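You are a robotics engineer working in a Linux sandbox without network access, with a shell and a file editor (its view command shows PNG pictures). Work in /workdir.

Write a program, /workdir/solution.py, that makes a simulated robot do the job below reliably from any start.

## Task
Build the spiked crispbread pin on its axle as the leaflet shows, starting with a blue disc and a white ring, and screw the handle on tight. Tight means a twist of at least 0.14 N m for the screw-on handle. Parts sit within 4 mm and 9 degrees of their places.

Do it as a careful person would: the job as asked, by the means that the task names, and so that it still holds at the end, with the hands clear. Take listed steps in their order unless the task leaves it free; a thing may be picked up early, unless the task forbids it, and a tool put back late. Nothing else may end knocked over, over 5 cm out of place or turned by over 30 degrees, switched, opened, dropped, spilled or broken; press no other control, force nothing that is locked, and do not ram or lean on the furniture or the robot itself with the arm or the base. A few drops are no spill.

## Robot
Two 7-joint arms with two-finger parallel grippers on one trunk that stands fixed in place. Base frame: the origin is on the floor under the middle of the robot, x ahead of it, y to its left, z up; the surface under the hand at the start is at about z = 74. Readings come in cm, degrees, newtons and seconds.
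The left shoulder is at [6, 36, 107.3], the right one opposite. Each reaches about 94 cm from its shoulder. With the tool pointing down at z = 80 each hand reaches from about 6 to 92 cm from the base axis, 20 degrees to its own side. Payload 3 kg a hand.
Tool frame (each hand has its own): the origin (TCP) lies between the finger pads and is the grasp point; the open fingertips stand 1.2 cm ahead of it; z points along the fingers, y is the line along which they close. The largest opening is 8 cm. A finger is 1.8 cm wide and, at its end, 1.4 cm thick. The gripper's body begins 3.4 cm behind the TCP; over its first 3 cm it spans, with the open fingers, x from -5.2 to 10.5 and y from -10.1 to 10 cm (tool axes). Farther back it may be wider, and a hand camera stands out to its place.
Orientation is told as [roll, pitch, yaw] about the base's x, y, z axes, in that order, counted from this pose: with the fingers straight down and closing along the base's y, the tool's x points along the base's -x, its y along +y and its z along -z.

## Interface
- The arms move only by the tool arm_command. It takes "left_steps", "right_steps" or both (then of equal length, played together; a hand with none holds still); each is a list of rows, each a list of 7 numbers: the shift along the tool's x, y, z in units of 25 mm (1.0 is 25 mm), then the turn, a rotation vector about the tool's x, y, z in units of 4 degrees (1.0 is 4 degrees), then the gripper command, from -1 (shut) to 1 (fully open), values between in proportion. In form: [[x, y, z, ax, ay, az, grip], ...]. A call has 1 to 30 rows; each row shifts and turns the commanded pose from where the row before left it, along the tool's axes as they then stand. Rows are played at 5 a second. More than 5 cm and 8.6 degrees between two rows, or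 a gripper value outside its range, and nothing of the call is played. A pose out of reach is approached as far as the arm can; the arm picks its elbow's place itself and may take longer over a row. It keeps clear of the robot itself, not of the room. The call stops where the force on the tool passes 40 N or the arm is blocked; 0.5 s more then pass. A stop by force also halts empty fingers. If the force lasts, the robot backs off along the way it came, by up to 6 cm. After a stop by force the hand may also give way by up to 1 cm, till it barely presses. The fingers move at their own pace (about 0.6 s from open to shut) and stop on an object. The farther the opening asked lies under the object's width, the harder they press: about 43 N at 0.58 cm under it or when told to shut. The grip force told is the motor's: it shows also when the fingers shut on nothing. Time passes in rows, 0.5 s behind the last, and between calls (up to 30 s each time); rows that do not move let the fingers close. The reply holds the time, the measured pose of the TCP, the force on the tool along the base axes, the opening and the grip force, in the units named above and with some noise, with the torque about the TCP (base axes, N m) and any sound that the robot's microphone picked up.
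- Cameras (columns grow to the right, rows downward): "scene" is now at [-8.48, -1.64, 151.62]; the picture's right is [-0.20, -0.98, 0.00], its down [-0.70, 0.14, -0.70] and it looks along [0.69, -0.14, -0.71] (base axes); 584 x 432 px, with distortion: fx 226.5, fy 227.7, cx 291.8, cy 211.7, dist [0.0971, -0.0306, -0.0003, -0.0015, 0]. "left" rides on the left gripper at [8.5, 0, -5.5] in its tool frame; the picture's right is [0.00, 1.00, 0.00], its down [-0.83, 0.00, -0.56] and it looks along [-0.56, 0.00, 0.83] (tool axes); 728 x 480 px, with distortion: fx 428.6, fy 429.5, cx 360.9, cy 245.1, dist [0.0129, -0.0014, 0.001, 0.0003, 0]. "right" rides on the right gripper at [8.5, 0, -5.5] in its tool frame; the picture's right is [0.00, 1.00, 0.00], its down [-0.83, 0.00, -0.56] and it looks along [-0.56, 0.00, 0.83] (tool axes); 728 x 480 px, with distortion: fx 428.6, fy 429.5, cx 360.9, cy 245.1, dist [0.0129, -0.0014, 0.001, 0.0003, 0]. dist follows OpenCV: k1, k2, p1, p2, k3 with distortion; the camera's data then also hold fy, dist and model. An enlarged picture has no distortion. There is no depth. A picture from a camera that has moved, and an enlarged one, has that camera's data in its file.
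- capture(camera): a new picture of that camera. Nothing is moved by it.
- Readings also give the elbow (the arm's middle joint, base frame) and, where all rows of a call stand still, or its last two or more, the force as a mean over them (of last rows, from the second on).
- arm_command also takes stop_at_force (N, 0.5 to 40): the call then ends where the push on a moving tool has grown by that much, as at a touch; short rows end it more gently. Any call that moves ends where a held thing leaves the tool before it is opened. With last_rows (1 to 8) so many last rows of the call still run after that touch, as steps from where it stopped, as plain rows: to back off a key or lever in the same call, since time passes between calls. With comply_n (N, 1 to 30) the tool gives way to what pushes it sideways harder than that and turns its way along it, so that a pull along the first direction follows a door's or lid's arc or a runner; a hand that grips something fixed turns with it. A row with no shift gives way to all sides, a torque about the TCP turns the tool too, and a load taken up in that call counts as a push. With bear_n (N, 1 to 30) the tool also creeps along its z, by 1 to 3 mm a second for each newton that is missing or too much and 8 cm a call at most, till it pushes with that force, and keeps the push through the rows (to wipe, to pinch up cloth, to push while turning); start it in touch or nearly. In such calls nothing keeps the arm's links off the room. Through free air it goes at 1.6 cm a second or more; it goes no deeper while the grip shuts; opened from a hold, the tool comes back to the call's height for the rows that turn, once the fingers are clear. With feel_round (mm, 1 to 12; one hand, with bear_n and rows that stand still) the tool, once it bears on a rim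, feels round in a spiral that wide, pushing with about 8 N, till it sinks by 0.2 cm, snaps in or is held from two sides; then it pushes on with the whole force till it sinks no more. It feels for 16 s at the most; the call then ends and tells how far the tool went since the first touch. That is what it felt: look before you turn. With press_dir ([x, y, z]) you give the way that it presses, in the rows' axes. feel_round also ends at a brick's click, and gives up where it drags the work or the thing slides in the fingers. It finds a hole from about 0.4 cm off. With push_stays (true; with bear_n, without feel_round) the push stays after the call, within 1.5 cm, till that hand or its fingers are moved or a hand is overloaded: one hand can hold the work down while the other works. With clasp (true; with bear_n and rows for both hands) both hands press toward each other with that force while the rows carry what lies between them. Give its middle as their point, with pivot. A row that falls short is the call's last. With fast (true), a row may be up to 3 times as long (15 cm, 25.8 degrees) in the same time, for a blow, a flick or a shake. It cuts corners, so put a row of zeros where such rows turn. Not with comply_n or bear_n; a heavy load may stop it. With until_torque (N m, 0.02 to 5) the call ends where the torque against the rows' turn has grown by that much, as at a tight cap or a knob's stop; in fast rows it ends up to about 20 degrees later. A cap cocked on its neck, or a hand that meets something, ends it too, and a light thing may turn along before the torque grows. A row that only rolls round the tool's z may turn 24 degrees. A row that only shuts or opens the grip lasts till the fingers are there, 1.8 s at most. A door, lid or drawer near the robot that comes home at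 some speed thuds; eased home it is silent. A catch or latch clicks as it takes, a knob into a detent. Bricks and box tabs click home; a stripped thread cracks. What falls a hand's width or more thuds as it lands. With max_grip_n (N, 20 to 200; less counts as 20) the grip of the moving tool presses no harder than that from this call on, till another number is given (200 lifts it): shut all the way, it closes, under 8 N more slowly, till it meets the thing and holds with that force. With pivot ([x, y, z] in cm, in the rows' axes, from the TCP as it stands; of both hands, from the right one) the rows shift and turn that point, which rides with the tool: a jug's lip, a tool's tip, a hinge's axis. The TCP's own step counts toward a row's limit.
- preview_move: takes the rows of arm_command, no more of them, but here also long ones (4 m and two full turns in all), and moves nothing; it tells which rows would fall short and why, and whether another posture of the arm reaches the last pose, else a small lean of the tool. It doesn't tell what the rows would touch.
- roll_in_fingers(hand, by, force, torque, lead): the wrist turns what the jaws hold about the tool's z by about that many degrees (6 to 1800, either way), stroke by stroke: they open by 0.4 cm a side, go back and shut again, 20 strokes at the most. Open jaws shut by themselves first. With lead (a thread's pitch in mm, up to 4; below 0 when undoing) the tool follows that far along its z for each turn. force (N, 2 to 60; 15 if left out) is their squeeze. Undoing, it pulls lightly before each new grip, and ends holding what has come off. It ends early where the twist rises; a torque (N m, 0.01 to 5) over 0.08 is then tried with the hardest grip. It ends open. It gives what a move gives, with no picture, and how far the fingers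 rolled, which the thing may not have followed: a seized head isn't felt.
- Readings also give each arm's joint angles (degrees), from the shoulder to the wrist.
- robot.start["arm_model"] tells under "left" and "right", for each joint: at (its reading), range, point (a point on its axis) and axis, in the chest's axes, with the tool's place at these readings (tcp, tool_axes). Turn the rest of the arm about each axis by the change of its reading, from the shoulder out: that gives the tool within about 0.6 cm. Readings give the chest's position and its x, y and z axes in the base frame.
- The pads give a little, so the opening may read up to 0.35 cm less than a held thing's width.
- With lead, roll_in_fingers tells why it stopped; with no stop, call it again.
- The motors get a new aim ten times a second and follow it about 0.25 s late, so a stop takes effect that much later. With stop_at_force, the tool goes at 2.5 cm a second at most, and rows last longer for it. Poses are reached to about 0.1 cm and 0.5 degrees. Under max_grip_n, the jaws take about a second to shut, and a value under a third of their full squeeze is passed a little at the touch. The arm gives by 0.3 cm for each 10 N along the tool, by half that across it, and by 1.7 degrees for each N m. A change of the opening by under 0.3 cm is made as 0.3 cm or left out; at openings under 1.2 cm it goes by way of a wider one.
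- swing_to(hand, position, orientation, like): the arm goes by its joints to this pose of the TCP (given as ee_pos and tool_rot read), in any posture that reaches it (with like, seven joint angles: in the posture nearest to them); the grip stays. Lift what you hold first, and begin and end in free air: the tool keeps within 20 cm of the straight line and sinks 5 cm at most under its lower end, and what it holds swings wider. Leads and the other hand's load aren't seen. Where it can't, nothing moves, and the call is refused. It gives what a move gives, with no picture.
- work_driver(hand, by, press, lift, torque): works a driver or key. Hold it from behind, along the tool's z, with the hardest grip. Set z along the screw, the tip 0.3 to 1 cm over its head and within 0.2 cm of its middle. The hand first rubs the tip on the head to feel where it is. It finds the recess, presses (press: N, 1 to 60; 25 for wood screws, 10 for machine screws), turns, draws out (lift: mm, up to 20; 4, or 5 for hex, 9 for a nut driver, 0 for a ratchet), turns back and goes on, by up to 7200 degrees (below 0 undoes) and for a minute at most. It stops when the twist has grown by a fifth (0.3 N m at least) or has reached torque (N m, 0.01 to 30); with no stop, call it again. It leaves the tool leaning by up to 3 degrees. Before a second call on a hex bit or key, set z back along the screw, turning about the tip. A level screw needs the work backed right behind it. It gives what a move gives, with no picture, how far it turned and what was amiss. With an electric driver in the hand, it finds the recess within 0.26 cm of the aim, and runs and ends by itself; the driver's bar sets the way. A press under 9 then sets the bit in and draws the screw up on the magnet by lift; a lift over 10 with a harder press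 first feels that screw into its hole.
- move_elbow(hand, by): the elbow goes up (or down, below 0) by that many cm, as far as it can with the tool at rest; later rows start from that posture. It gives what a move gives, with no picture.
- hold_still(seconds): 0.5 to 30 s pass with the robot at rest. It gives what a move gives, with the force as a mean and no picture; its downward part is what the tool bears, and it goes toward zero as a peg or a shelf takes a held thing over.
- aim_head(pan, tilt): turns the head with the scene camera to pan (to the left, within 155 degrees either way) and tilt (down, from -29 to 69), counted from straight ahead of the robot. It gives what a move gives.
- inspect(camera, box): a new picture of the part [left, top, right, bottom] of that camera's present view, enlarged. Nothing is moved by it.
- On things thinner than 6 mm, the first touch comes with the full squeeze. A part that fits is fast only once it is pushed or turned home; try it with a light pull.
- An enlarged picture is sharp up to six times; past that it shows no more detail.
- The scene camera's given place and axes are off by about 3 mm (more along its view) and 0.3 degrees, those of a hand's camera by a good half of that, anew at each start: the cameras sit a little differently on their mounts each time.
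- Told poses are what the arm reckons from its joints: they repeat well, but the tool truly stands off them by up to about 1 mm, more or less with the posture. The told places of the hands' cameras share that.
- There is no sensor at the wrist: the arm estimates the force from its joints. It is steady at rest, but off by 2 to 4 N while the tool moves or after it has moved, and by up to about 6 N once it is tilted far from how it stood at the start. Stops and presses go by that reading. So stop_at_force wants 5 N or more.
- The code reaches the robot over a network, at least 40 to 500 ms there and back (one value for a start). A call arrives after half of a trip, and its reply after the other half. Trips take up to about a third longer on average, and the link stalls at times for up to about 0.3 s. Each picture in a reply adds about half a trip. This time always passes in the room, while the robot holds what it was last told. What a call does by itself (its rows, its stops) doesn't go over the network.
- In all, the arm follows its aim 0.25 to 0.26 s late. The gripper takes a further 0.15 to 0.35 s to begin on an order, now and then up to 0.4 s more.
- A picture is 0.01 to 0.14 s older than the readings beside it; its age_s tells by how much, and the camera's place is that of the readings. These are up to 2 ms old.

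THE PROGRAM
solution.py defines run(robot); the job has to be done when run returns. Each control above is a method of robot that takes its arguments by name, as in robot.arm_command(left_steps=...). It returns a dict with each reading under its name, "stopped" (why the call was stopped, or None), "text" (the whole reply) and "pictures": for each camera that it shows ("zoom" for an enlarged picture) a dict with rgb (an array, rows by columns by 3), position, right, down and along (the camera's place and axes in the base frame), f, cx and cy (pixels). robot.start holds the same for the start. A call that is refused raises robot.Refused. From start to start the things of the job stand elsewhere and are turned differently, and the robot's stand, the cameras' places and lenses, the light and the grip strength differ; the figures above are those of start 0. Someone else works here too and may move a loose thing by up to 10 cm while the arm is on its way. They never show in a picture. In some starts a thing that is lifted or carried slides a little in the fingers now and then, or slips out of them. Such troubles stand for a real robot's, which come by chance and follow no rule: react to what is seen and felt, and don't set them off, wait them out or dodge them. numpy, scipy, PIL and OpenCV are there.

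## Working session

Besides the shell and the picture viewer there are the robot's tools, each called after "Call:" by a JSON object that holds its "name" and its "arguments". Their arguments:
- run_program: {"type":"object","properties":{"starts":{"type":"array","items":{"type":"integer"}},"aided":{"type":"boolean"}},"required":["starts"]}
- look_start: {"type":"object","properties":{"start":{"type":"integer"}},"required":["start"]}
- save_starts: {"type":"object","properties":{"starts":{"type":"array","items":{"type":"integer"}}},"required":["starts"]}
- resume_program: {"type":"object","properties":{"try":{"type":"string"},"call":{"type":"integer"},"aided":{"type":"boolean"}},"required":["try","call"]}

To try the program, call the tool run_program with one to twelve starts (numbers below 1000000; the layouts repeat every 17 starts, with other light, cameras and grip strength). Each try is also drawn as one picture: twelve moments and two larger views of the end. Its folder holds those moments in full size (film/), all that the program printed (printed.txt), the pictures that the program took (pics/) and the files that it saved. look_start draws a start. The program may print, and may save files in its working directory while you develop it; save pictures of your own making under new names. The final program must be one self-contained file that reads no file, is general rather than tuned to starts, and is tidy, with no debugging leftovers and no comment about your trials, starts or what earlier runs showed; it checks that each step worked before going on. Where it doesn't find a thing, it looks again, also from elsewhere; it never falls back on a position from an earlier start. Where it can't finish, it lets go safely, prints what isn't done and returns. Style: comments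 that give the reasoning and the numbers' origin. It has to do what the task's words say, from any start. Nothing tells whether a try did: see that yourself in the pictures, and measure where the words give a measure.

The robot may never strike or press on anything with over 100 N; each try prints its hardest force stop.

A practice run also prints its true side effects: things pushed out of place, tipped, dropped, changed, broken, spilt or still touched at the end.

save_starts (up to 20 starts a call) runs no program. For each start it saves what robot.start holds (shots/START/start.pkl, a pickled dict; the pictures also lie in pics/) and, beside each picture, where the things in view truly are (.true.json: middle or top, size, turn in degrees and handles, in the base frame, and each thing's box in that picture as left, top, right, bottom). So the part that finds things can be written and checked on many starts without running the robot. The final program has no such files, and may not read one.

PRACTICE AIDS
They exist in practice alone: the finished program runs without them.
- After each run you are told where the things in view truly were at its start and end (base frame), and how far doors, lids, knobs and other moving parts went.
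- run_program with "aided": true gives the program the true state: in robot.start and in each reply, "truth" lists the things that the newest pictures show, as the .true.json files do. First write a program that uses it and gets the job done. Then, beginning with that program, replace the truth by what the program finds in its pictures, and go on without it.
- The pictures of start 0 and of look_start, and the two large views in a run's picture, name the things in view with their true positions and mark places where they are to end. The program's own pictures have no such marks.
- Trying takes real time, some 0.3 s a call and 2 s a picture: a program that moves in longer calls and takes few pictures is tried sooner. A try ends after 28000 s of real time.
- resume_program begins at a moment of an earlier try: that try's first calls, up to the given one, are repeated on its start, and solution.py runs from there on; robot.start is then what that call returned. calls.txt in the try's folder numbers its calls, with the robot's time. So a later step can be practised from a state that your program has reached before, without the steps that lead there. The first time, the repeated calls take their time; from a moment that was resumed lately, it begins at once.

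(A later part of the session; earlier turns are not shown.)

```bash
cd /workdir; cat dev/p3.py | tail -n +341
```

```text
        if not way:
            raise Trouble(f"there is no room to put the {kind} down")
        place = way.goal @ hand.held
        self.go_down(way)
        self.check_load(hand)
        tool = place @ hand.held.inverse()
        hand.move(tool + 1.5 * Z)
        if not hand.feel(tool + -1.0 * Z):
            raise Trouble(f"the {kind} didn't meet the table")
        hand.open(opening(kind) + 0.6)
        hand.move(hand.pose + HOVER * Z)
        self.room.parts.append(Part(kind, place, np.inf))
        self.room.note(hand.look())

    def drag(self, part, way):
        """Pulls the part over the table under one fingertip: rubber holds it better than the table does."""
        hand, planned = way.hand, part.pose.p
        hand.grip = 1.0
        self.room.failed.append(way.goal)       # until it has worked
        goal = self.approach(part, way)
        hand.move(goal + 1.5 * Z)
        if not hand.feel(goal + -0.5 * Z):
            raise Trouble(f"the fingertip didn't meet the {part.kind}")
        start = hand.pose
        hand.play(hand.rows([start + way.shift], 0.7), bear_n=8, press_dir=(-Z @ start.R).tolist())
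        part.pose = part.pose + (hand.pose.p - start.p) * [1, 1, 0]
        hand.move(hand.pose + HOVER * Z)
        self.room.note(hand.look())
        hand.move(goal + HOVER * Z)
        if all(length(other.pose.p - planned) > 1.5 for other in self.room.parts):
            self.room.failed.pop()

    # ---- bringing parts into the open

    def with_full_stack(self):
        room = copy.copy(self.room)
        room.stack_top = TABLE + COLLAR_TOP + sum(THICK[kind] for kind in ORDER)
        return room

    def way_to(self, part):
        return find_way(self.room, self.builders(), *grasps(part.kind, part.pose), opening(part.kind), part)

    def way_to_carry(self, part, room):
        return find_way(room, self.hands, *grasps(part.kind, part.pose, True), opening(part.kind), part)

    def way_to_shift(self, part):
        """A way to carry the part elsewhere or, where that is tight, to drag it."""
        way = self.way_to_carry(part, self.room)
        if way and way.room > 1.5:
            return way
        drag = find_drag(self.room, self.with_full_stack(), self.hands, part)
        return max(filter(None, (way, drag)), key=lambda option: option.merit, default=None)

    def easy_places(self, hand, pose):
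        """Free places for the hand's load to rest like this pose, from which a builder can take it well."""
        spots = free_spots(self.room, [hand] if hand.axle else [hand, self.builders()[0]], None)
        poses = [Pose(np.append(spot[:2], pose.p[2]), turn(Z, yaw) @ pose.R)
                 for spot in spots for yaw in range(0, 360, 30)]
        ease = ease_of_grasp(self.with_full_stack(), self.builders(), hand.load.kind, poses, None)
        return [pose for pose, value in zip(poses, ease) if value > min(2.2, ease.max() - 0.3)]

    def shift(self, part, way):
        if way.shift is not None:
            self.drag(part, way)
        else:
            self.pick(part, way, only_to_move=True)
            self.put_down(way.hand, self.easy_places(way.hand, part.pose))

    def open_up(self):
        """Parts behind the axle or at the end of the reach are moved now, while the axle is slim."""
        def awkward(part):
            way = self.way_to_carry(part, self.with_full_stack())
            return not way or way.room < FAIR_ROOM

        failures = 0
        for _ in ORDER:
            parts = [part for kind in RADIUS for part in self.loose(kind)]
            best = None
            for part in filter(awkward, sorted(parts, key=lambda part: part.pose.p[0])):
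                way = self.way_to_shift(part)
                if way and (not best or way.merit > best[1].merit):
                    best = part, way
                if best and best[1].merit > 0.5:
                    break
            if not best or failures > 2:
                return
            try:
                self.shift(*best)
            except Trouble as trouble:
                print(f"Trying again: {trouble}.")
                failures += 1
                self.recover()

    def fetch(self, kind):
        """Takes a part of this kind with a hand that reaches the axle; returns that hand.
        Where that would be tight or out of reach, the part is first brought into the open."""
        def best(parts, planner):
            options = [(part, way) for part in parts if (way := planner(part))]
            return max(options, key=lambda option: option[1].merit - 0.3 * option[1].hand.parked,
                       default=(None, None))

        for _ in range(TRIES):
            parts = self.loose(kind)
            if not parts:
                raise GiveUp(f"no loose {kind} is to be seen on the table")
            part, way = best(parts, self.way_to)
            if not way or way.room < FAIR_ROOM:
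                other, detour = best(parts, self.way_to_shift)
                if detour and (not way or detour.room > way.room + 0.3):
                    self.shift(other, detour)
                    continue
            if not way:
                break
            self.pick(part, way)
            return way.hand
        raise GiveUp(f"no {kind} can be reached")

    # ---- stacking

    def on_axle(self, hand, height, symmetry, yaw=0):
        """The tool pose nearest to this yaw that holds the part level on the axle's line."""
        tools = [hand.axle @ level(0, 0, height, spin) @ hand.held.inverse() for spin in range(0, 360, symmetry)]
        return min(tools, key=lambda tool: abs(wrap(tool_yaw(tool) - yaw, 360)))

    def add(self, kind):
        self.open_up()
        hand = self.fetch(kind)
        symmetry = 90 if kind in RINGS else 5
        yaw = tool_yaw(self.on_axle(hand, 0, symmetry))
        seat = self.room.stack_top - TABLE + THICK[kind] / 2
        slipped = False
        try:
            self.swing(hand, self.over_axle(hand, yaw))
            self.thread(hand, kind, seat, lambda height: self.on_axle(hand, height, symmetry, yaw))
        except Trouble:
            if hand.holds(kind):
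                raise
            slipped = True      # it may have fallen right onto the axle
        hand.open(opening(kind))
        hand.rise()
        if not self.sees_on_stack(hand, kind, seat):
            if slipped:
                raise Trouble(f"the {kind} slipped out of the fingers")
            raise GiveUp(f"the {kind} isn't seen in its place on the axle")
        self.stacked += 1
        self.room.stack_top += THICK[kind]

    def thread(self, hand, kind, seat, tool_for):
        """Lowers the held part over the stud and onto the square shaft."""
        # The palm, 3.4 cm behind the TCP, must stay over the stud; from there the part slides home.
        lowest = max(STUD_TOP - 3.3, seat - 0.1)
        for _ in range(3):
            hand.move(tool_for(STUD_TOP + 2))
            self.check_load(hand)
            hand.place(tool_for(STUD_TOP + 1.2))
            hand.feel(tool_for(lowest), step=0.4)
            if hand.holds(kind) and (hand.pose @ hand.held).p[2] - TABLE < lowest + 0.5:
                return
            hand.move(hand.pose + 3 * Z, step=1.0)
        raise Trouble(f"the {kind} doesn't go onto the axle")

    def sees_on_stack(self, hand, kind, height):
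        """Whether the part is seen on the axle at this height, from here or from other sides."""
        expected = hand.axle @ level(0, 0, height)
        cover = [] if kind == "handle" else [hand.axle(puck(0.6, height + 1, STUD_TOP))]
        for yaw in (None, -60 * hand.arm.side, 0, -150 * hand.arm.side):
            if yaw is not None:
                self.swing(hand, self.over_axle(hand, yaw))
            view = hand.look()
            self.room.note(view.without([hand.axle(puck(3.2, height - 4, height + 4))]))
            guess = expected @ level(0, 0, 0, self.handle_yaw) if kind == "handle" else expected
            pose, quality = fit([view.without(cover)], SHAPES[kind], guess, [0.1, 0.1, 0.3, 1, 1, 4 * has_spin(kind)])
            if quality > GOOD_FIT and has_colour(view, kind, pose) and abs(pose.p[2] - expected.p[2]) < 0.4:
                return True
        return False

    # ---- the handle

    def stroke_start(self, hand):
        """The yaw from which a clockwise half turn lies in the middle of the last joint's range."""
        heading = azimuth(hand.axle.p - hand.arm.shoulder)
        return heading + hand.arm.side * hand.arm.limits[6].mean() + 90

    def set_on_stud(self, hand):
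        """Lowers the upright handle until the stud is in its hole."""
        def tool_for(gap):
            return self.on_axle(hand, on_tip + gap, 1, self.stroke_start(hand))

        # Seen along its length, the handle's height in the fingers is hard to tell from a
        # shift sideways. So the ferrule's flat, midway between hole and rim, first feels the stud.
        on_tip = STUD_TOP + HANDLE_LENGTH / 2
        aside = 1.1 * tool_for(0).R[:, 1]
        hand.move(tool_for(2.5) + aside)
        if not hand.feel(tool_for(-1) + aside) or not hand.holds("handle"):
            raise Trouble("the handle didn't meet the stud")
        hand.held.p[2] = hand.pose.p[2] - hand.axle.p[2] - on_tip
        hand.move(hand.pose + 1 * Z, step=1.0)
        self.check_load(hand, play_along=0.02)
        # The hole's chamfer takes up 2 mm; after a miss, try that much to each side.
        for miss in [0 * X, *circle(0.25, 0, 6)[:-1]]:
            hand.place(tool_for(0.4) + miss)
            hand.feel(tool_for(-1.2) + miss)
            if not hand.holds("handle"):
                raise Trouble("the handle slipped out of the fingers")
            if (hand.pose @ hand.held).p[2] - hand.axle.p[2] < on_tip - HANDLE_SINKS / 2:
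                return
            hand.move(hand.pose + 0.8 * Z, step=1.0)
        raise Trouble("the handle's hole doesn't find the stud")

    def mount_handle(self):
        """A lying handle is first stood on its ferrule, so that it can be taken from above."""
        hand = self.fetch("handle")
        if not is_standing(hand.load.pose):
            self.put_down(hand, self.easy_places(hand, level(0, 0, TABLE + HANDLE_LENGTH / 2)))
            hand = self.fetch("handle")
        if not is_standing(hand.load.pose):
            raise Trouble("the handle didn't stay upright")
        self.swing(hand, self.over_axle(hand, self.stroke_start(hand)))
        self.set_on_stud(hand)
        self.handle_on = True
        return hand

    def screw_handle(self, hand):
        """Half turns by the flats. The jaws open wide in between, as the handle is broader than thick."""
        first = self.stroke_start(hand)
        grip_at = hand.axle(Z * (STUD_TOP - HANDLE_SINKS + HANDLE_LENGTH / 2 + HANDLE_DEPTH))
        hand.open(opening("handle"))
        for strokes in range(2 * HANDLE_TURNS + 8):
            hand.place(Pose(grip_at, tool_axes(first)))
            hand.shut(SCREW_GRIP)
            if not hand.holds("handle"):
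                raise GiveUp("the handle has left the stud")
            flats = hand.width
            if self.half_turn(hand, first - 180, flats):
                break
            hand.open(opening("handle"))
            hand.move(*(Pose(grip_at, tool_axes(yaw)) for yaw in (first - 90, first)))
        else:
            raise GiveUp("the handle turns and turns without getting tight")
        if strokes < HANDLE_TURNS:
            raise GiveUp("the handle binds long before its seat")
        # The jaws have slid on round the seated handle: back to its flats, for a clean measure.
        slid = (hand.width - flats) / PRISE
        hand.open(opening("handle"))
        hand.move(hand.pose @ level(0, 0, 0, -slid))
        self.handle_yaw = tool_yaw(hand.pose)
        for _ in range(4):
            self.twist = self.strain_handle(hand)
            if self.twist > TIGHT:
                return
        raise GiveUp("the handle doesn't take the twist")

    def half_turn(self, hand, last, flats):
        """Turns on to this yaw, pushing lightly so that the thread takes; returns whether the handle stopped.
        The torque reading drifts by 0.2 N m as the arm moves, so it is the prised jaws that tell."""
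        for _ in range(16):
            to_go = wrap(tool_yaw(hand.pose) - last - 90, 360) + 90
            if to_go < 1:
                break
            if hand.roll(min(to_go, 48), bear_n=5, until_torque=TIGHT):
                hand.roll(6)        # the stop takes the strain off; arm and pads take up 3 degrees
            if hand.width > flats + 2 * PRISE:
                return True
        return False

    def strain_handle(self, hand):
        """Turns against the seated handle and returns the twist that it bears:
        the torque that goes when the jaws open with the arm at rest."""
        hand.shut(SCREW_GRIP)
        hand.roll(6)
        strained = hand.torque()
        hand.open(opening("handle"))
        return strained - hand.torque()

    # ---- the whole

    def recover(self):
        """After a step that failed: hands up and empty, and a new look at the table."""
        for hand in self.hands:
            if hand.parked:
                continue
            hand.rise()
            if hand.load and hand.holds(hand.load.kind):
                self.put_down(hand, self.easy_places(hand, hand.load.pose) + [hand.load.pose])
                hand.rise()
            hand.open(8)
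            if self.room.stand:
                self.room.note(hand.look())

    def persist(self, step, *arguments):
        for attempt in range(TRIES):
            try:
                if attempt:
                    self.recover()
                return step(*arguments)
            except Trouble as trouble:
                print(f"Trying again: {trouble}.")
        raise GiveUp("a step failed again and again")

    def work(self):
        self.persist(self.survey)
        self.persist(self.measure_axle)
        for kind in ORDER:
            self.persist(self.add, kind)
        hand = self.persist(self.mount_handle)
        self.screw_handle(hand)
        hand.rise()
        if not self.sees_on_stack(hand, "handle", HANDLE_SEAT + HANDLE_LENGTH / 2):
            raise GiveUp("the handle is tight, but isn't seen right down on its seat")

    def withdraw(self):
        """Ends with both hands empty and clear of the work."""
        for hand in self.hands:
            if self.handle_on and not hand.parked:
                hand.open(opening("handle"))
        if any(hand.load for hand in self.hands):
            self.recover()
        for hand in self.hands:
            self.park(hand)


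def run(robot):
    job = Job(robot)
    try:
        job.work()
        print(f"Done: {job.stacked} parts are on the axle and the handle took a twist of {job.twist:.2f} N m.")
    except (Trouble, GiveUp) as reason:
        missing = ORDER[job.stacked:] + ["handle"] * (not job.handle_on)
        print(f"Not done: {reason}. Still to go on the axle: {', '.join(missing) or 'nothing'}. "
              f"The handle is {'' if job.twist > TIGHT else 'not '}screwed tight.")
    try:
        job.persist(job.withdraw)
    except GiveUp:
        print("Not done: the hands could not be emptied and drawn back.")
```

```bash
cd /workdir; cat dev/p1.py | head -330
```

```text
"""Builds the spiked crispbread pin on its axle and screws the handle on.

The hand cameras find the stand, the leaflet and the loose parts by fitting the
parts' outlines to the edges in the pictures. Each part is gripped from above,
measured in the fingers and threaded onto the axle. Parts that no upright hand
can get at are first dragged or carried into the open. The handle is stood on
its ferrule, taken again from above and screwed on in half turns.

Units: cm, degrees, N, N m. Places are in the base frame unless said otherwise.
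"""
import copy
import itertools
from dataclasses import dataclass

import cv2
import numpy as np
from scipy import ndimage
from scipy.spatial.transform import Rotation

# ---------------------------------------------------------------- the job

# The leaflet's steps, from the collar upward; the handle follows.
ORDER = ["disc", "white", "spacer", "green", "spacer", "white", "spacer",
         "green", "spacer", "white", "spacer", "green", "disc"]
RINGS = ("white", "green")

# Sizes of the kit, measured in close-up pictures.
RADIUS = {"disc": 2.9, "spacer": 1.8, "white": 2.9, "green": 2.9, "handle": 1.6}
THICK = {"disc": 0.9, "spacer": 0.9, "white": 1.1, "green": 1.1}
HUB = 2.1                                 # radius of a ring without its spikes
FIRST_SPIKE = {"white": 0, "green": 15}   # from a flat of the square hole; 12 spikes
HANDLE_LENGTH, HANDLE_FLATS, HANDLE_BROAD = 7.0, 2.0, 2.8
BLOCK = np.array([3.5, 4.0, 5.0])         # the stand's half depth, half width, height
TABS = np.array([1.2, 6.2, 0.6])          # its two bolted tabs, likewise
COLLAR_TOP, SHAFT_TOP, STUD_TOP = 7.75, 20.4, 22.0    # over the table
HANDLE_SINKS, HANDLE_TURNS = 0.6, 6       # it slips onto the stud so far, then follows the M6 thread
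HANDLE_SEAT = STUD_TOP - HANDLE_SINKS - 0.1 * HANDLE_TURNS
LEAFLET_WIDTH, LEAFLET_HEIGHT, LEAFLET_LEAN = 42.0, 29.0, 0.32

TABLE = 74.0                              # given with the robot; felt anew at each grasp
WORK_AREA = (26, 100, -57, 57)            # x and y of the table top that the arms cover

# ---------------------------------------------------------------- poses

X, Y, Z = np.eye(3)
FINGERS_DOWN = np.diag([-1.0, 1.0, -1.0])   # the tool's axes at roll, pitch, yaw 0


def turn(axis, degrees):
    """Rotation matrix, or a stack of them for an array of angles."""
    return Rotation.from_rotvec(np.multiply.outer(np.radians(degrees), axis)).as_matrix()


def tool_axes(yaw, tilt=0.0):
    """Fingers down, turned by yaw; a positive tilt raises the camera's side."""
    return turn(Z, yaw) @ turn(Y, tilt) @ FINGERS_DOWN


def times(matrices, vectors):
    return (matrices @ vectors[..., None])[..., 0]


def length(vectors):
    return np.linalg.norm(vectors, axis=-1)


def azimuth(vector):
    return np.degrees(np.arctan2(vector[..., 1], vector[..., 0]))


def wrap(angle, period):
    return (angle + period / 2) % period - period / 2


def grid(*axes):
    """All combinations of the given values, one flat array for each argument."""
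    return [a.ravel() for a in np.meshgrid(*axes, indexing="ij")]


@dataclass
class Pose:
    p: np.ndarray
    R: np.ndarray

    def __call__(self, points):
        return points @ self.R.T + self.p

    def __matmul__(self, other):
        return Pose(self(other.p), self.R @ other.R)

    def __add__(self, shift):
        return Pose(self.p + shift, self.R)

    def inverse(self):
        return Pose(-self.p @ self.R, self.R.T)

    def turn_to(self, other):
        """Rotation vector (degrees, own axes) that leads to the other pose."""
        return Rotation.from_matrix(self.R.T @ other.R).as_rotvec(degrees=True)

    def toward(self, other, share):
        rotation = Rotation.from_rotvec(share * self.turn_to(other), degrees=True)
        return Pose(self.p + share * (other.p - self.p), self.R @ rotation.as_matrix())


def tool_yaw(tool):
    return wrap(azimuth(tool.R[:, 1]) - 90, 360)


def level(x, y, z, yaw=0.0):
    return Pose(np.array([x, y, z], float), turn(Z, yaw))

# ---------------------------------------------------------------- shapes


@dataclass
class Shape:
    solids: list            # convex pieces, each as the points whose hull it is
    creases: list           # visible edges inside the silhouette, as chains of points
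    stacked: bool = False   # pieces of unlike colour along z: the nearer shows against the farther

    def hides(self, one, other, eye):
        """Whether one piece covers the other's outline, seen from eye (shape's frame)."""
        gap = [abs(eye[2] - np.clip(eye[2], self.solids[i][:, 2].min(), self.solids[i][:, 2].max()))
               for i in (one, other)]
        return one != other and (not self.stacked or gap[0] < gap[1])


def circle(radius, z, count=48):
    a = np.linspace(0, 2 * np.pi, count + 1)
    return np.stack([radius * np.cos(a), radius * np.sin(a), np.full_like(a, z)], 1)


def square(half, z):
    return np.array([[1, 1, 0], [-1, 1, 0], [-1, -1, 0], [1, -1, 0], [1, 1, 0]]) * half + z * Z


def cuboid(xs, ys, zs):
    return np.array(list(itertools.product(xs, ys, zs)), float)


def puck(radius, low, high, chamfer=0.07):
    return np.vstack([circle(radius - chamfer, low), circle(radius, low + chamfer),
                      circle(radius, high - chamfer), circle(radius - chamfer, high)])


def ring_shape(kind):
    cone = np.vstack([circle(0.36, 2.08, 12), circle(0.13, 2.88, 12)]) @ turn(Y, 90).T
    spikes = [cone @ turn(Z, FIRST_SPIKE[kind] + a).T for a in range(0, 360, 30)]
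    return Shape([puck(HUB, -0.55, 0.55)] + spikes, [circle(HUB - 0.03, 0.52)])


def handle_shape():
    """Origin in the middle, z from the ferrule to the top, y across the flats."""
    def section(inset, z):
        corner = circle(0.65 - inset, z, 16)
        middles = cuboid((-0.75, 0.75), (-0.375, 0.375), (0,))
        return (corner + middles[:, None]).reshape(-1, 3)
    grip = np.vstack([section(0, -3.2), section(0, 3.1), section(0.2, 3.5)])
    return Shape([grip, puck(1.6, -3.5, -3.2, 0.04)], [], True)


def finger_solids(width):
    """The two fingers in the tool frame, a little larger than they are."""
    inner = width / 2 - 0.05
    one = [cuboid((-0.95, 0.95), (inner, inner + 1.6), (-0.6, 1.15)),
           np.vstack([cuboid((-1, 1), (inner + 0.8, inner + 1.7), (-0.6,)),
                      cuboid((-1.2, 1.2), (inner + 0.8, inner + 3.2), (-3.4,))])]
    return one + [solid * [1, -1, 1] for solid in one]


def pad_shape(width):
    """The borders of the black finger pads that the hand's own camera sees."""
    one = [np.array(line) + width / 2 * Y for line in PAD_BORDERS]
    return Shape([], one + [line * [1, -1, 1] for line in one])


# Tool frame, y from the pad's face; the mean of what many hand cameras show.
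PAD_BORDERS = [[(0.67, 1.00, 1.19), (0.67, 0.01, 1.16)],
               [(0.88, 0.99, 0.85), (0.88, 0.965, -0.50)],
               [(0.85, 0.835, -0.54), (-0.88, 0.85, -0.525), (-0.88, 0.015, -0.505), (-0.88, 0.02, 0.15)]]
SHAPES = {"disc": Shape([puck(2.9, -0.45, 0.45)], []),
          "spacer": Shape([puck(1.8, -0.45, 0.45)], []),
          "white": ring_shape("white"), "green": ring_shape("green"),
          "handle": handle_shape()}
SQUARE_HOLE = Shape([], [square(0.70, 0.55), square(0.55, 0.40)])
BLOCK_TOP = square(BLOCK, 0) + BLOCK[2] * Z
STAND = Shape([BLOCK_TOP, puck(1.6, COLLAR_TOP - 0.3, COLLAR_TOP, 0.03),
               cuboid((-0.5, 0.5), (-0.5, 0.5), (COLLAR_TOP, SHAFT_TOP)),
               puck(0.3, SHAFT_TOP, STUD_TOP, 0.09)], [], True)

# ---------------------------------------------------------------- pictures


def inside(hull, points, margin):
    """Which points lie in the convex polygon grown by the margin (pixels)."""
    side = np.roll(hull, -1, 0) - hull
    outward = side[:, ::-1] * [1, -1] / np.maximum(length(side), 1e-9)[:, None]
    return (points @ outward.T - (hull * outward).sum(1)).max(1) < margin


class View:
    """An undistorted picture of a hand camera, with the camera's and the tool's pose."""

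    def __init__(self, picture, told_mount, mount, width):
        self.tool = camera_pose(picture) @ told_mount.inverse()
        self.camera = self.tool @ mount
        self.width = width
        self.f = picture["f"]
        self.centre = np.array([picture["cx"], picture["cy"]])
        lens = np.array([[self.f, 0, self.centre[0]], [0, self.f, self.centre[1]], [0, 0, 1]])
        real = lens.copy()
        real[1, 1] = picture.get("fy", self.f)
        self.size = picture["rgb"].shape[1::-1]
        maps = cv2.initUndistortRectifyMap(real, np.array(picture.get("dist", np.zeros(5))),
                                           None, lens, self.size, cv2.CV_32FC1)
        rgb = cv2.remap(picture["rgb"].astype(np.float32), *maps, cv2.INTER_LINEAR,
                        borderMode=cv2.BORDER_REPLICATE)
        # The table is grey and fills most of a picture: its colour is the colour cast.
        rgb = cv2.GaussianBlur(rgb, (0, 0), 0.7) + 4
        self.rgb = rgb / np.median(rgb / rgb.mean(2, keepdims=True), (0, 1))
        self.blinds = [self.blind(self.tool(solid)) for solid in finger_solids(width)]

    def without(self, solids):
        """The same view, blind also where these solids are."""
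        view = copy.copy(self)
        view.blinds = self.blinds + [self.blind(solid) for solid in solids]
        return view

    def in_tool_frame(self):
        view = copy.copy(self)
        view.camera, view.tool = self.tool.inverse() @ self.camera, level(0, 0, 0)
        return view

    def area(self, hulls):
        mask = np.zeros(self.size[::-1], np.uint8)
        for hull in hulls:
            cv2.fillConvexPoly(mask, np.round(hull).astype(np.int32), 1)
        return mask

    def depth(self, points):
        return np.maximum((points - self.camera.p) @ self.camera.R[:, 2], 0.5)

    def project(self, points):
        across = (points - self.camera.p) @ self.camera.R[:, :2]
        return self.centre + self.f * across / self.depth(points)[..., None]

    def hull(self, points):
        return cv2.convexHull(self.project(points).astype(np.float32))[:, 0]

    def blind(self, solid):
        """The solid's outline in the picture, and the depth from which on it hides things."""
        return self.hull(solid), self.depth(solid).min()

    def hidden(self):
        return self.area(hull for hull, _ in self.blinds)

    def shows(self, points):
        pixels = self.project(points)
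        seen = ((pixels > 3) & (pixels < np.array(self.size) - 4)).all(1)
        for hull, depth in self.blinds:
            seen &= ~(inside(hull, pixels, 1) & (self.depth(points) > depth))
        return seen

    def sample(self, pixels):
        """Colours at a two-dimensional array of pixel places."""
        return cv2.remap(self.rgb, pixels.astype(np.float32), None, cv2.INTER_LINEAR,
                         borderMode=cv2.BORDER_REPLICATE)

    def outline(self, shape, pose, spacing=3.0):
        """Points (shape's frame) on the edges in view, their normals in the picture,
        and the share of the whole outline that they make up."""
        chains = []
        for solid in shape.solids:
            corners = cv2.convexHull(self.project(pose(solid)).astype(np.float32), returnPoints=False)[:, 0]
            chains.append(solid[np.append(corners, corners[0])])
        hulls = [self.project(pose(chain[:-1])) for chain in chains]
        eye = pose.inverse()(self.camera.p)
        points, normals = [], []
        for index, chain in enumerate(chains + shape.creases):
            steps = np.diff(self.project(pose(chain)), axis=0)
            way = np.append(0, np.cumsum(length(steps) + 1e-9))
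            at = np.arange(spacing / 2, min(way[-1], 3000), spacing)
            step = steps[np.searchsorted(way, at) - 1]
            spots = np.stack([np.interp(at, way, column) for column in chain.T], 1)
            free = np.ones(len(at), bool)
            if index < len(hulls):
                pixels = self.project(pose(spots))
                for other, hull in enumerate(hulls):
                    if shape.hides(other, index, eye):
                        free &= ~inside(hull, pixels, 1)
            points.append(spots[free])
            normals.append((step[:, ::-1] * [1, -1] / length(step)[:, None])[free])
        points, normals = np.vstack(points), np.vstack(normals)
        seen = self.shows(pose(points))
        return points[seen], normals[seen], seen.sum() / max(len(seen), 1)

    def contrast(self, pixels, normals, offsets):
        """Colour change per pixel along the normals, relative to the brightness there."""
        places = pixels[:, None] + normals[:, None] * offsets[..., None]
        before, after = (self.sample(places + way * normals[:, None]) for way in (-0.75, 0.75))
        change = after - before
        grey = change.mean(2, keepdims=True)
        # Shadows change the brightness only, so a change of hue counts three times.
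        size = length(grey + 3 * (change - grey)) / np.sqrt(3) / 1.5
        return size / (before.mean((1, 2))[:, None] + 20)


def camera_pose(picture):
    return Pose(np.array(picture["position"]),
                np.stack([picture["right"], picture["down"], picture["along"]], 1))


EDGE = 0.02     # contrast of an edge; grain and the table's marbling stay near 0.01
GOOD_FIT = 0.55     # share of an outline on edges: parts reach 0.65 to 1, the bare table 0.2


def fit(views, shape, guess, play, reach=0.3):
    """Moves the shape's outline onto the nearest edges in the views.

    play: how far (cm along, degrees about the base axes) the pose may be off the
    guess; 0 holds it. reach: how far (cm) from the outline an edge is looked for.
    Returns the pose and how well it is borne out, from 0 to 1.
    """
    play = np.append(play[:3], np.radians(play[3:]))
    pose, moved = guess, np.zeros(6)
    for span in reach * np.array([1, 0.7, 0.45, 0.3, 0.2]):
        rows, gaps, weights = [], [], []
        for view in views:
            points, normals, _ = view.outline(shape, pose)
```

```bash
cd /workdir; cat dev/p1.py | tail -n +331; cat /tmp/drags.txt | head -90
```

```text
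            if len(points) < 12:
                continue
            points = pose(points)
            pixels, scale = view.project(points), view.f / view.depth(points)
            steps = np.linspace(-1, 1, 25)
            limit = np.maximum(span * scale, 2.5)
            contrast = view.contrast(pixels, normals, limit[:, None] * steps)
            is_peak = (contrast[:, 1:-1] >= contrast[:, :-2]) & (contrast[:, 1:-1] > contrast[:, 2:])
            merit = is_peak * np.sqrt(contrast[:, 1:-1]) * (1 - 0.5 * steps[1:-1] ** 2)
            best = merit.argmax(1)
            found = merit.max(1) > 0
            gaps.append(steps[best + 1] * limit / scale)
            weights.append(found * np.minimum(contrast[np.arange(len(best)), best + 1] / (2 * EDGE), 1) ** 2)
            slope = ((pixels - view.centre) * normals).sum(1) / view.f
            push = np.column_stack([normals, -slope]) @ view.camera.R.T
            rows.append(np.hstack([push, np.cross(points - pose.p, push)]) * play)
        if not rows:
            return guess, 0.0
        rows, gaps, weights = np.vstack(rows), np.hstack(gaps), np.hstack(weights)
        # Neighbouring edge points err alike, so all of them count as 40 of 0.3 mm each.
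        weights = weights * 40 / len(weights) / 0.03 ** 2
        step = np.zeros(6)
        for _ in range(5):
            robust = weights / (1 + ((gaps - rows @ step) / (0.4 * span)) ** 2) ** 2
            step = np.linalg.solve((rows.T * robust) @ rows + np.eye(6), (rows.T * robust) @ gaps - moved)
        moved += step
        step *= play
        pose = Pose(pose.p + step[:3], Rotation.from_rotvec(step[3:]).as_matrix() @ pose.R)
    return pose, np.mean([support(view, shape, pose) for view in views])


def support(view, shape, pose):
    """Share of the outline in view that lies on an edge; 0 if too little of it shows to tell."""
    points, normals, share = view.outline(shape, pose)
    if share < 0.35 and len(points) < 80:
        return 0.0
    offsets = np.tile(np.arange(-4.0, 5), (len(points), 1))
    contrast = view.contrast(view.project(pose(points)), normals, offsets)
    on, beside = contrast[:, 3:6].max(1), contrast[:, [0, 1, 7, 8]].mean(1)
    return np.mean(np.clip((on - beside) / EDGE, 0, 1))


def best_fit(view, shape, guesses, play, reach=0.3, keep=3):
    """Fits from the few most promising guesses and returns the best result."""
    guesses = sorted(guesses, key=lambda guess: -support(view, shape, guess))[:keep]
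    return max((fit([view], shape, guess, play, reach) for guess in guesses), key=lambda result: result[1])


def true_mount(view):
    """The camera's pose in the tool frame, from where it sees its own finger pads.

    The told mount is off by about 2 mm, more than a ring's spikes allow on the pads.
    """
    pads = pad_shape(view.width)
    corners = np.vstack(pads.creases).reshape(2, -1, 3)
    black = view.tool((0.85 * corners + 0.15 * corners.mean(1, keepdims=True)).reshape(-1, 3))
    shifts = np.stack(grid(*[np.linspace(-0.7, 0.7, 21)] * 3), 1)
    darkest = shifts[view.sample(view.project(black + shifts[:, None])).mean((1, 2)).argmin()]
    unblinded = copy.copy(view)
    unblinded.blinds = []
    tool, quality = fit([unblinded], pads, view.tool + darkest, [0.5] * 3 + [0.25] * 3, 0.25)
    return tool.inverse() @ view.camera, quality

# ---------------------------------------------------------------- finding things


@dataclass(eq=False)
class Part:
    kind: str
    pose: Pose
    distance: float     # from the camera that placed it; nearer is truer


def colours(rgb):
    """Which pixels have each part's colour. The limits lie halfway between the logarithms
    of red/green and blue/green that the parts and the grey table show."""
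    red, blue = np.log(rgb[..., 0] / rgb[..., 1]), np.log(rgb[..., 2] / rgb[..., 1])
    yellow = (red > 0) & (blue < -0.45 - 0.9 * red)
    return {"disc": (red < -0.15) & (blue > 0.12),
            "green": (red < -0.17) & (blue < -0.17),
            "white": (abs(red) < 0.15) & (abs(blue) < 0.2),
            "spacer": yellow,
            "wood": (red > 0.06) & (red - blue > 0.2) & ~yellow}


class Plan:
    """A view redrawn as seen from straight above, true to scale at the height z."""
    SCALE = 7       # pixels to the cm: four across the narrow end of a spike

    def __init__(self, view, z):
        x, y = np.meshgrid(np.arange(*WORK_AREA[:2], 1 / self.SCALE),
                           np.arange(*WORK_AREA[2:], 1 / self.SCALE), indexing="ij")
        points = np.stack([x, y, np.full_like(x, z)], -1)
        pixels = view.project(points).astype(np.float32)
        seen = cv2.remap(1 - view.hidden(), pixels, None, cv2.INTER_NEAREST) & (view.depth(points) > 2)
        left, top, width, height = cv2.boundingRect(seen)
        cut = np.s_[top:top + max(height, 2), left:left + max(width, 2)]
        self.points, self.seen, self.rgb = points[cut], seen[cut] > 0, view.sample(pixels[cut])
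        self.colours = {name: mask & self.seen for name, mask in colours(self.rgb).items()}

    def over_band(self, image, inner, outer, waves=0):
        """Mean over a ring round each place; with waves, of the pattern that repeats so often."""
        reach = int(outer * self.SCALE) + 1
        x, y = np.mgrid[-reach:reach + 1, -reach:reach + 1] / self.SCALE
        band = (np.hypot(x, y) >= inner) & (np.hypot(x, y) <= outer)
        if not waves:
            return cv2.filter2D(image.astype(np.float32), -1, band / band.sum())
        wave = np.exp(1j * waves * np.arctan2(y, x))
        kernel = band * (wave - wave[band].mean()) / band.sum()
        return cv2.filter2D(image, -1, kernel.real) + 1j * cv2.filter2D(image, -1, kernel.imag)

    def peaks(self, score, least):
        score = score + 1e-4 * cv2.GaussianBlur(score, (0, 0), 3)
        top = (score == ndimage.maximum_filter(score, 2 * self.SCALE + 1)) & (score > least)
        return sorted(zip(*np.nonzero(top)), key=lambda place: -score[place])[:16]

    def wood_patches(self):
        """The points of each wood-coloured patch, with its area in square cm."""
        mask = cv2.morphologyEx(self.colours["wood"].astype(np.uint8), cv2.MORPH_OPEN, np.ones((5, 5)))
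        count, labels = cv2.connectedComponents(mask)
        patches = [self.points[labels == label] for label in range(1, count)]
        return [(patch, len(patch) / self.SCALE ** 2) for patch in patches]


def has_colour(view, kind, pose):
    """Whether a part at this pose shows the colour of its kind; a flat one, on its top face."""
    if kind == "handle":
        return brown_match(view, pose) > 0.6
    face = pose(circle(1.4, THICK[kind] / 2))
    pixels = view.project(face[view.shows(face)])
    return len(pixels) > 10 and colours(view.sample(pixels[None]))[kind].mean() > 0.55


def turn_to_hole(view, pose):
    """The spikes repeat every 30 degrees; the square hole tells which of three turns is true."""
    turns = [pose @ level(0, 0, 0, yaw) for yaw in (0, 30, 60)]
    return max(turns, key=lambda turned: hole_contrast(view, turned))


def hole_contrast(view, pose):
    points, normals, _ = view.outline(SQUARE_HOLE, pose, spacing=1.0)
    if not len(points):
        return 0.0
    offsets = np.tile([-1.0, 0, 1], (len(points), 1))
    return np.sqrt(view.contrast(view.project(pose(points)), normals, offsets)).mean()


def lying_handle(middle, heading, roll):
    """It rests on the ferrule's rim and its far end, so that end dips a little."""
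    half_height = np.hypot(1.4 * np.cos(np.radians(roll)), 1.0 * np.sin(np.radians(roll)))
    dip = np.degrees((1.6 - half_height) / 6.3)
    return Pose(np.array([middle[0], middle[1], TABLE + (1.6 + half_height) / 2]),
                turn(Z, heading) @ turn(Y, 90 + dip) @ turn(Z, roll))


def is_standing(pose):
    return pose.R[2, 2] > 0.9


ON_TABLE = [1, 1, 0.05, 0, 0, 15]       # the play of a part that lies flat


def grip_area(view, pose):
    """Where a handle at this pose is brown in the picture.
    The grey ferrule leaves little of an edge on the grey table, but it covers the brown."""
    shape = SHAPES["handle"]
    grip, ferrule = (view.area([view.hull(pose(solid))]) for solid in shape.solids)
    return grip > ferrule * shape.hides(1, 0, pose.inverse()(view.camera.p))


def brown_match(view, pose):
    """Overlap of the brown in the picture with the handle's grip at this pose, 0 to 1."""
    expected = grip_area(view, pose)
    near = cv2.dilate(expected.astype(np.uint8), np.ones((21, 21))) > view.hidden()
    expected, brown = expected[near], colours(view.rgb[near])["wood"]
    return (expected & brown).sum() / max((expected | brown).sum(), 1)


def slide_onto(view, worth, pose, heading):
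    """Slides and turns the handle on the table until its grip covers the most of an image's worth."""
    def gain(candidate):
        return worth[grip_area(view, candidate)].sum()

    along, across = turn(Z, heading).T[:2]
    best = gain(pose)
    for step in (1.6, 0.8, 0.4, 0.2):
        for shift, degrees in 2 * [(along, 0), (across / 2, 0), (0, 10)]:
            for way in (step, -step):
                while gain(moved := Pose(pose.p + way * shift, turn(Z, way * degrees) @ pose.R)) > best:
                    pose, best = moved, gain(moved)
    return pose


def find_handle(view, patch):
    """Fits the handle to a brown patch: lying either way round and on any side, or standing."""
    middle = patch.mean(0)
    heading = azimuth(np.linalg.svd((patch - middle)[:, :2], full_matrices=False)[2][0])
    # The patch was drawn at the flat parts' height; the handle's middle is higher on that line of sight.
    sight = middle - view.camera.p
    lying, standing = (view.camera.p + sight * (TABLE + z - view.camera.p[2]) / sight[2] for z in (1.5, 3.5))
    ways = [lying_handle(lying, heading + end, roll) for end in (0, 180) for roll in (0, 90)]
    ways += [level(*standing, heading + yaw) for yaw in (0, 60, 120)]
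    worth = np.where(colours(view.rgb)["wood"], 1, -1) * (view.hidden() == 0)
    results = []
    for way in ways:
        pose = slide_onto(view, worth, way, heading)
        pose, _ = fit([view], SHAPES["handle"], pose, [0.5, 0.5, 0.05, 0, 0, 20], 0.5)
        lean = 0 if is_standing(pose) else 2
        pose, quality = fit([view], SHAPES["handle"], pose, [0.5, 0.5, 0.1, lean, lean, 20])
        results.append((pose, quality, brown_match(view, pose)))
    pose, quality, _ = max(results, key=lambda result: result[1] + 2 * result[2])
    # A mere piece of it would fit in many ways.
    return pose, quality * (view.outline(SHAPES["handle"], pose)[2] > 0.6)


def find_parts(view):
    """The loose parts that the view shows on the table."""
    plan = Plan(view, TABLE + 0.7)
    found = []
    for kind in ("disc", "spacer"):
        radius, mask = RADIUS[kind], plan.colours[kind]
        score = plan.over_band(mask, 1.0, radius) - plan.over_band(mask, radius + 0.1, radius + 0.8)
        for place in plan.peaks(score, 0.4):
            guess = level(*plan.points[place][:2], TABLE + THICK[kind] / 2)
            found.append((kind, *fit([view], SHAPES[kind], guess, ON_TABLE[:5] + [0], 0.5)))

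    # White differs too little from the table's sheen, so rings are found by their twelve spikes.
    logs = np.log(plan.rgb)
    for kind, image in (("white", logs.mean(2)), ("green", 2 * logs[..., 1] - logs[..., 0] - logs[..., 2])):
        spikes = plan.over_band(image, 2.25, 2.8, waves=12)
        spread = plan.over_band(image ** 2, 2.25, 2.8) - plan.over_band(image, 2.25, 2.8) ** 2
        score = abs(spikes) / np.sqrt(spread + 0.002) * (plan.over_band(plan.colours[kind], 1, 1.9) > 0.7)
        for place in plan.peaks(score, 0.2):
            yaw = np.degrees(np.angle(spikes[place])) / 12 - FIRST_SPIKE[kind]
            guesses = [level(*plan.points[place][:2], TABLE + 0.55, yaw + half) for half in (0, 15)]
            pose, quality = best_fit(view, SHAPES[kind], guesses, ON_TABLE, keep=1)
            found.append((kind, turn_to_hole(view, pose), quality))

    found += [("handle", *find_handle(view, patch)) for patch, area in plan.wood_patches() if 7 < area < 45]
    parts = []
    for kind, pose, quality in sorted(found, key=lambda result: -result[2]):
        alone = all(length(pose.p - part.pose.p) > 2.5 for part in parts)
        if quality > GOOD_FIT and alone and has_colour(view, kind, pose):
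            parts.append(Part(kind, pose, length(pose.p - view.camera.p)))
    return parts


def find_stand(view):
    """The stand's pose on the table and how well it fits; None if no block is in view."""
    results = []
    for patch, area in Plan(view, TABLE + BLOCK[2]).wood_patches():
        if 25 < area < 130:
            guesses = [level(*(patch.mean(0)[:2] + shift), TABLE)
                       for shift in zip(*grid(*[np.arange(-3.5, 3.6, 0.35)] * 2))]
            results.append(best_fit(view, STAND, guesses, [1, 1, 0, 0, 0, 3], 0.5, keep=5))
    return max(results, key=lambda result: result[1], default=None)


def leaflet_face(across, up):
    """A point of the leaflet's face in its frame, whose origin is the middle of its foot."""
    return np.stack([LEAFLET_LEAN * up, across, up], -1)


def find_leaflet(views, stand):
    """Where the bright sheet begins: along its foot and up the lower parts of its sides."""
    half = LEAFLET_WIDTH / 2
    along, up = np.linspace(-half + 1, half - 1, 21), np.linspace(1, 8, 8)
    rim = np.vstack([leaflet_face(along, 0 * along), leaflet_face(0 * up - half, up), leaflet_face(0 * up + half, up)])
    inward = np.vstack([leaflet_face(0 * along, 1 + 0 * along), np.tile(Y, (8, 1)), np.tile(-Y, (8, 1))])
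    best = np.array([stand.p[0] + 23, stand.p[1], 0])
    for spans, counts in (((14, 24, 12), (41, 49, 13)), ((1, 1.5, 2), (11, 11, 9))):
        tries = best + np.stack(grid(*[np.linspace(-s, s, n) for s, n in zip(spans, counts)]), 1)
        axes, feet = turn(Z, tries[:, 2]), np.column_stack([tries[:, :2], np.full(len(tries), TABLE)])
        total, seen_count = 0, 0
        for view in views:
            bright, seen = [], True
            for depth in (0.3, 1.2, 2.0, -0.4, -1.2, -2.0):
                pixels = view.project(feet[:, None] + (rim + depth * inward) @ axes.transpose(0, 2, 1))
                bright.append(np.log(view.sample(pixels).max(2)))
                seen = seen & ((pixels > 0) & (pixels < view.size)).all(2)
            step = np.minimum(bright[0], np.max(bright[1:3], 0)) - np.max(bright[3:], 0)
            total, seen_count = total + (np.clip(step / 0.2, 0, 1) * seen).sum(1), seen_count + seen.sum(1)
        best = tries[total.argmax()]
    return level(*best[:2], TABLE, best[2]), total.max() / max(seen_count[total.argmax()], 1)


def stand_solids(stand, stack_top):
    solids = [cuboid(*zip(-BLOCK * [1, 1, 0] - 0.3, BLOCK + 0.3)), puck(0.9, 0, STUD_TOP + 0.3),
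              puck(3.2, COLLAR_TOP - 0.5, stack_top - TABLE + 0.3)]
    return [stand(solid) for solid in solids]


def leaflet_solid(leaflet):
    return leaflet(leaflet_face(*grid([-LEAFLET_WIDTH / 2, LEAFLET_WIDTH / 2], [-0.3, 12])))
di tilt   0 far  4 lead  1.4 touch  0.26 sink  0.11 carried 0.99 013_4
di tilt   0 far  4 lead -1.1 touch  0.22 sink  0.14 carried 0.98 014_24
di tilt   0 far  4 lead -1.3 touch  0.17 sink  0.05 carried 0.94 015_23
di tilt   0 far  4 lead -1.3 touch  0.15 sink  0.02 carried 0.97 016_108
di tilt -15 far 10 lead -1.1 touch  0.19 sink  0.04 carried 1.01 014_18
di tilt -15 far  7 lead -1.1 touch  0.07 sink  0.03 carried 1.0 016_103
di tilt -15 far  4 lead -1.3 touch  0.20 sink  0.05 carried 1.0 016_106
di tilt  30 far 10 lead -1.2 touch  0.14 sink  0.11 carried 1.03 015_3
di tilt  30 far 10 lead -1.3 touch  0.23 sink  0.07 carried 0.99 016_105
gr tilt   0 far  4 lead  1.0 touch  0.10 sink  0.10 carried 0.87 013_16
gr tilt   0 far  4 lead -1.3 touch  0.19 sink  0.12 carried 0.94 014_24
gr tilt   0 far  4 lead -1.1 touch  0.19 sink  0.02 carried 0.93 015_11
gr tilt   0 far  4 lead -1.3 touch  0.12 sink  0.07 carried 0.88 015_23
gr tilt   0 far  4 lead -1.3 touch  0.15 sink  0.09 carried 0.87 016_108
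gr tilt   0 far  4 lead -1.3 touch  0.08 sink  0.08 carried 0.93 016_109
gr tilt   0 far  4 lead -1.3 touch  0.14 sink  0.09 carried 0.86 016_110
gr tilt -15 far  7 lead  1.3 touch  0.15 sink  0.13 carried 0.87 013_16
gr tilt -15 far  7 lead -1.3 touch  0.16 sink  0.02 carried 0.91 015_11
gr tilt  15 far  7 lead -1.2 touch  0.24 sink  0.10 carried 0.87 015_15
gr tilt  15 far  7 lead -1.3 touch  0.25 sink  0.13 carried 0.86 016_100
gr tilt -15 far  4 lead -1.3 touch  0.13 sink  0.05 carried 0.97 016_101
gr tilt  15 far  7 lead -1.2 touch  0.15 sink  0.09 carried 0.94 016_102
gr tilt  15 far  4 lead -1.3 touch  0.11 sink  0.05 carried 0.84 016_103
gr tilt  30 far  7 lead  0.3 touch  0.18 sink  0.07 carried 0.95 013_16
gr tilt  30 far 13 lead -0.9 touch  0.22 sink  0.14 carried 0.94 014_24
gr tilt  30 far  7 lead  0.3 touch  0.20 sink  0.10 carried 0.9 016_101
gr tilt  30 far  7 lead -1.3 touch  0.16 sink  0.08 carried 0.96 016_101
gr tilt  30 far 13 lead -1.3 touch  0.15 sink  0.10 carried 0.91 016_109
gr tilt  42 far 21 lead  1.2 touch  0.16 sink  1.07 carried None 013_0
gr tilt  42 far 13 lead  1.3 touch  0.20 sink  0.07 carried 0.94 016_102
ha tilt   0 far  4 lead  0.0 touch  0.21 sink  0.06 carried 1.01 013_16
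ha tilt   0 far  4 lead -0.0 touch  0.16 sink  0.03 carried 1.03 016_101
ha tilt -15 far 21 lead  0.0 touch  0.19 sink  1.72 carried None 016_100
sp tilt   0 far  4 lead -1.3 touch  0.19 sink  0.12 carried 0.92 013_16
sp tilt   0 far  4 lead -0.6 touch  0.13 sink  0.02 carried 0.96 014_24
sp tilt   0 far  4 lead -1.3 touch  0.12 sink  0.06 carried 0.95 016_101
sp tilt   0 far  4 lead -1.3 touch  0.12 sink  0.03 carried 0.86 016_103
sp tilt   0 far  4 lead -0.7 touch  0.15 sink  0.05 carried 0.86 016_108
sp tilt -15 far  4 lead  0.7 touch  0.19 sink  0.08 carried 0.87 013_0
sp tilt -15 far  7 lead  1.3 touch  0.24 sink  1.00 carried 0.32 013_0
sp tilt  15 far  7 lead  1.3 touch  0.21 sink  0.07 carried 0.95 013_16
sp tilt -15 far 10 lead -0.0 touch  0.18 sink  0.05 carried 0.93 013_4
sp tilt -15 far  4 lead -0.0 touch  0.20 sink  0.03 carried 0.91 013_4
sp tilt  15 far  7 lead -1.1 touch  0.19 sink  0.12 carried 0.89 014_19
sp tilt  15 far  4 lead -1.1 touch  0.14 sink  0.07 carried 0.91 014_23
sp tilt  15 far  7 lead -1.1 touch  0.23 sink  0.10 carried 0.92 015_19
sp tilt  15 far  4 lead -1.1 touch  0.19 sink  0.11 carried 0.94 015_23
sp tilt -15 far  4 lead -0.9 touch  0.19 sink  0.13 carried 0.99 015_3
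sp tilt  15 far  7 lead -1.2 touch  0.11 sink  0.08 carried 0.92 015_9
sp tilt  15 far  7 lead -1.1 touch  0.16 sink  0.06 carried 0.96 016_101
sp tilt -15 far  4 lead -0.3 touch  0.22 sink  0.11 carried 0.94 016_102
sp tilt -15 far  7 lead -1.1 touch  0.16 sink  0.10 carried 0.93 016_102
sp tilt  15 far  7 lead -1.1 touch  0.17 sink  0.05 carried 0.94 016_104
sp tilt -15 far  4 lead -0.9 touch  0.23 sink  0.08 carried 0.92 016_105
sp tilt -15 far 10 lead -0.0 touch  0.17 sink  0.04 carried 0.94 016_106
sp tilt -15 far  7 lead -1.3 touch  0.12 sink  0.05 carried 0.93 016_106
sp tilt  30 far 10 lead -1.1 touch  0.18 sink  0.14 carried 0.98 014_25
sp tilt  30 far  7 lead -1.3 touch  0.19 sink  0.02 carried 0.97 015_14
sp tilt  30 far 13 lead -1.3 touch  0.27 sink  0.51 carried 0.94 016_100
sp tilt  30 far 17 lead -1.3 touch  0.14 sink  0.58 carried None 016_108
sp tilt  30 far 10 lead -1.1 touch  0.20 sink  0.11 carried 0.96 016_110
sp tilt  42 far 10 lead -1.3 touch  0.14 sink  0.11 carried 1.03 015_23
wh tilt   0 far  4 lead  0.9 touch  0.14 sink  0.07 carried 0.89 013_4
wh tilt   0 far  7 lead -0.9 touch  0.12 sink  0.09 carried 0.91 014_29
wh tilt   0 far  4 lead -1.3 touch  0.11 sink  0.05 carried 0.88 014_29
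wh tilt   0 far  4 lead -1.1 touch  0.17 sink  0.02 carried 0.9 015_11
wh tilt   0 far  4 lead -1.1 touch  0.11 sink  0.08 carried 0.91 015_23
wh tilt   0 far  4 lead -0.9 touch  0.12 sink  0.06 carried 0.89 016_106
wh tilt   0 far  4 lead -1.3 touch  0.00 sink  0.05 carried 0.92 016_108
wh tilt -15 far  4 lead -1.3 touch  0.19 sink  0.12 carried 0.9 014_24
wh tilt  15 far  4 lead -1.3 touch  0.15 sink  0.07 carried 0.9 014_27
wh tilt -15 far  7 lead -0.9 touch  0.14 sink  0.06 carried 0.95 015_14
wh tilt -15 far 13 lead  0.6 touch  0.16 sink  0.05 carried 0.92 016_107
wh tilt  15 far  4 lead -1.3 touch  0.10 sink  0.05 carried 0.89 016_109
wh tilt  30 far 10 lead -0.9 touch  0.21 sink  0.09 carried 0.91 014_22
wh tilt  30 far  7 lead -1.3 touch  0.15 sink  0.12 carried 0.95 015_3
wh tilt  30 far  7 lead -1.3 touch  0.15 sink  0.14 carried 0.87 016_105
```

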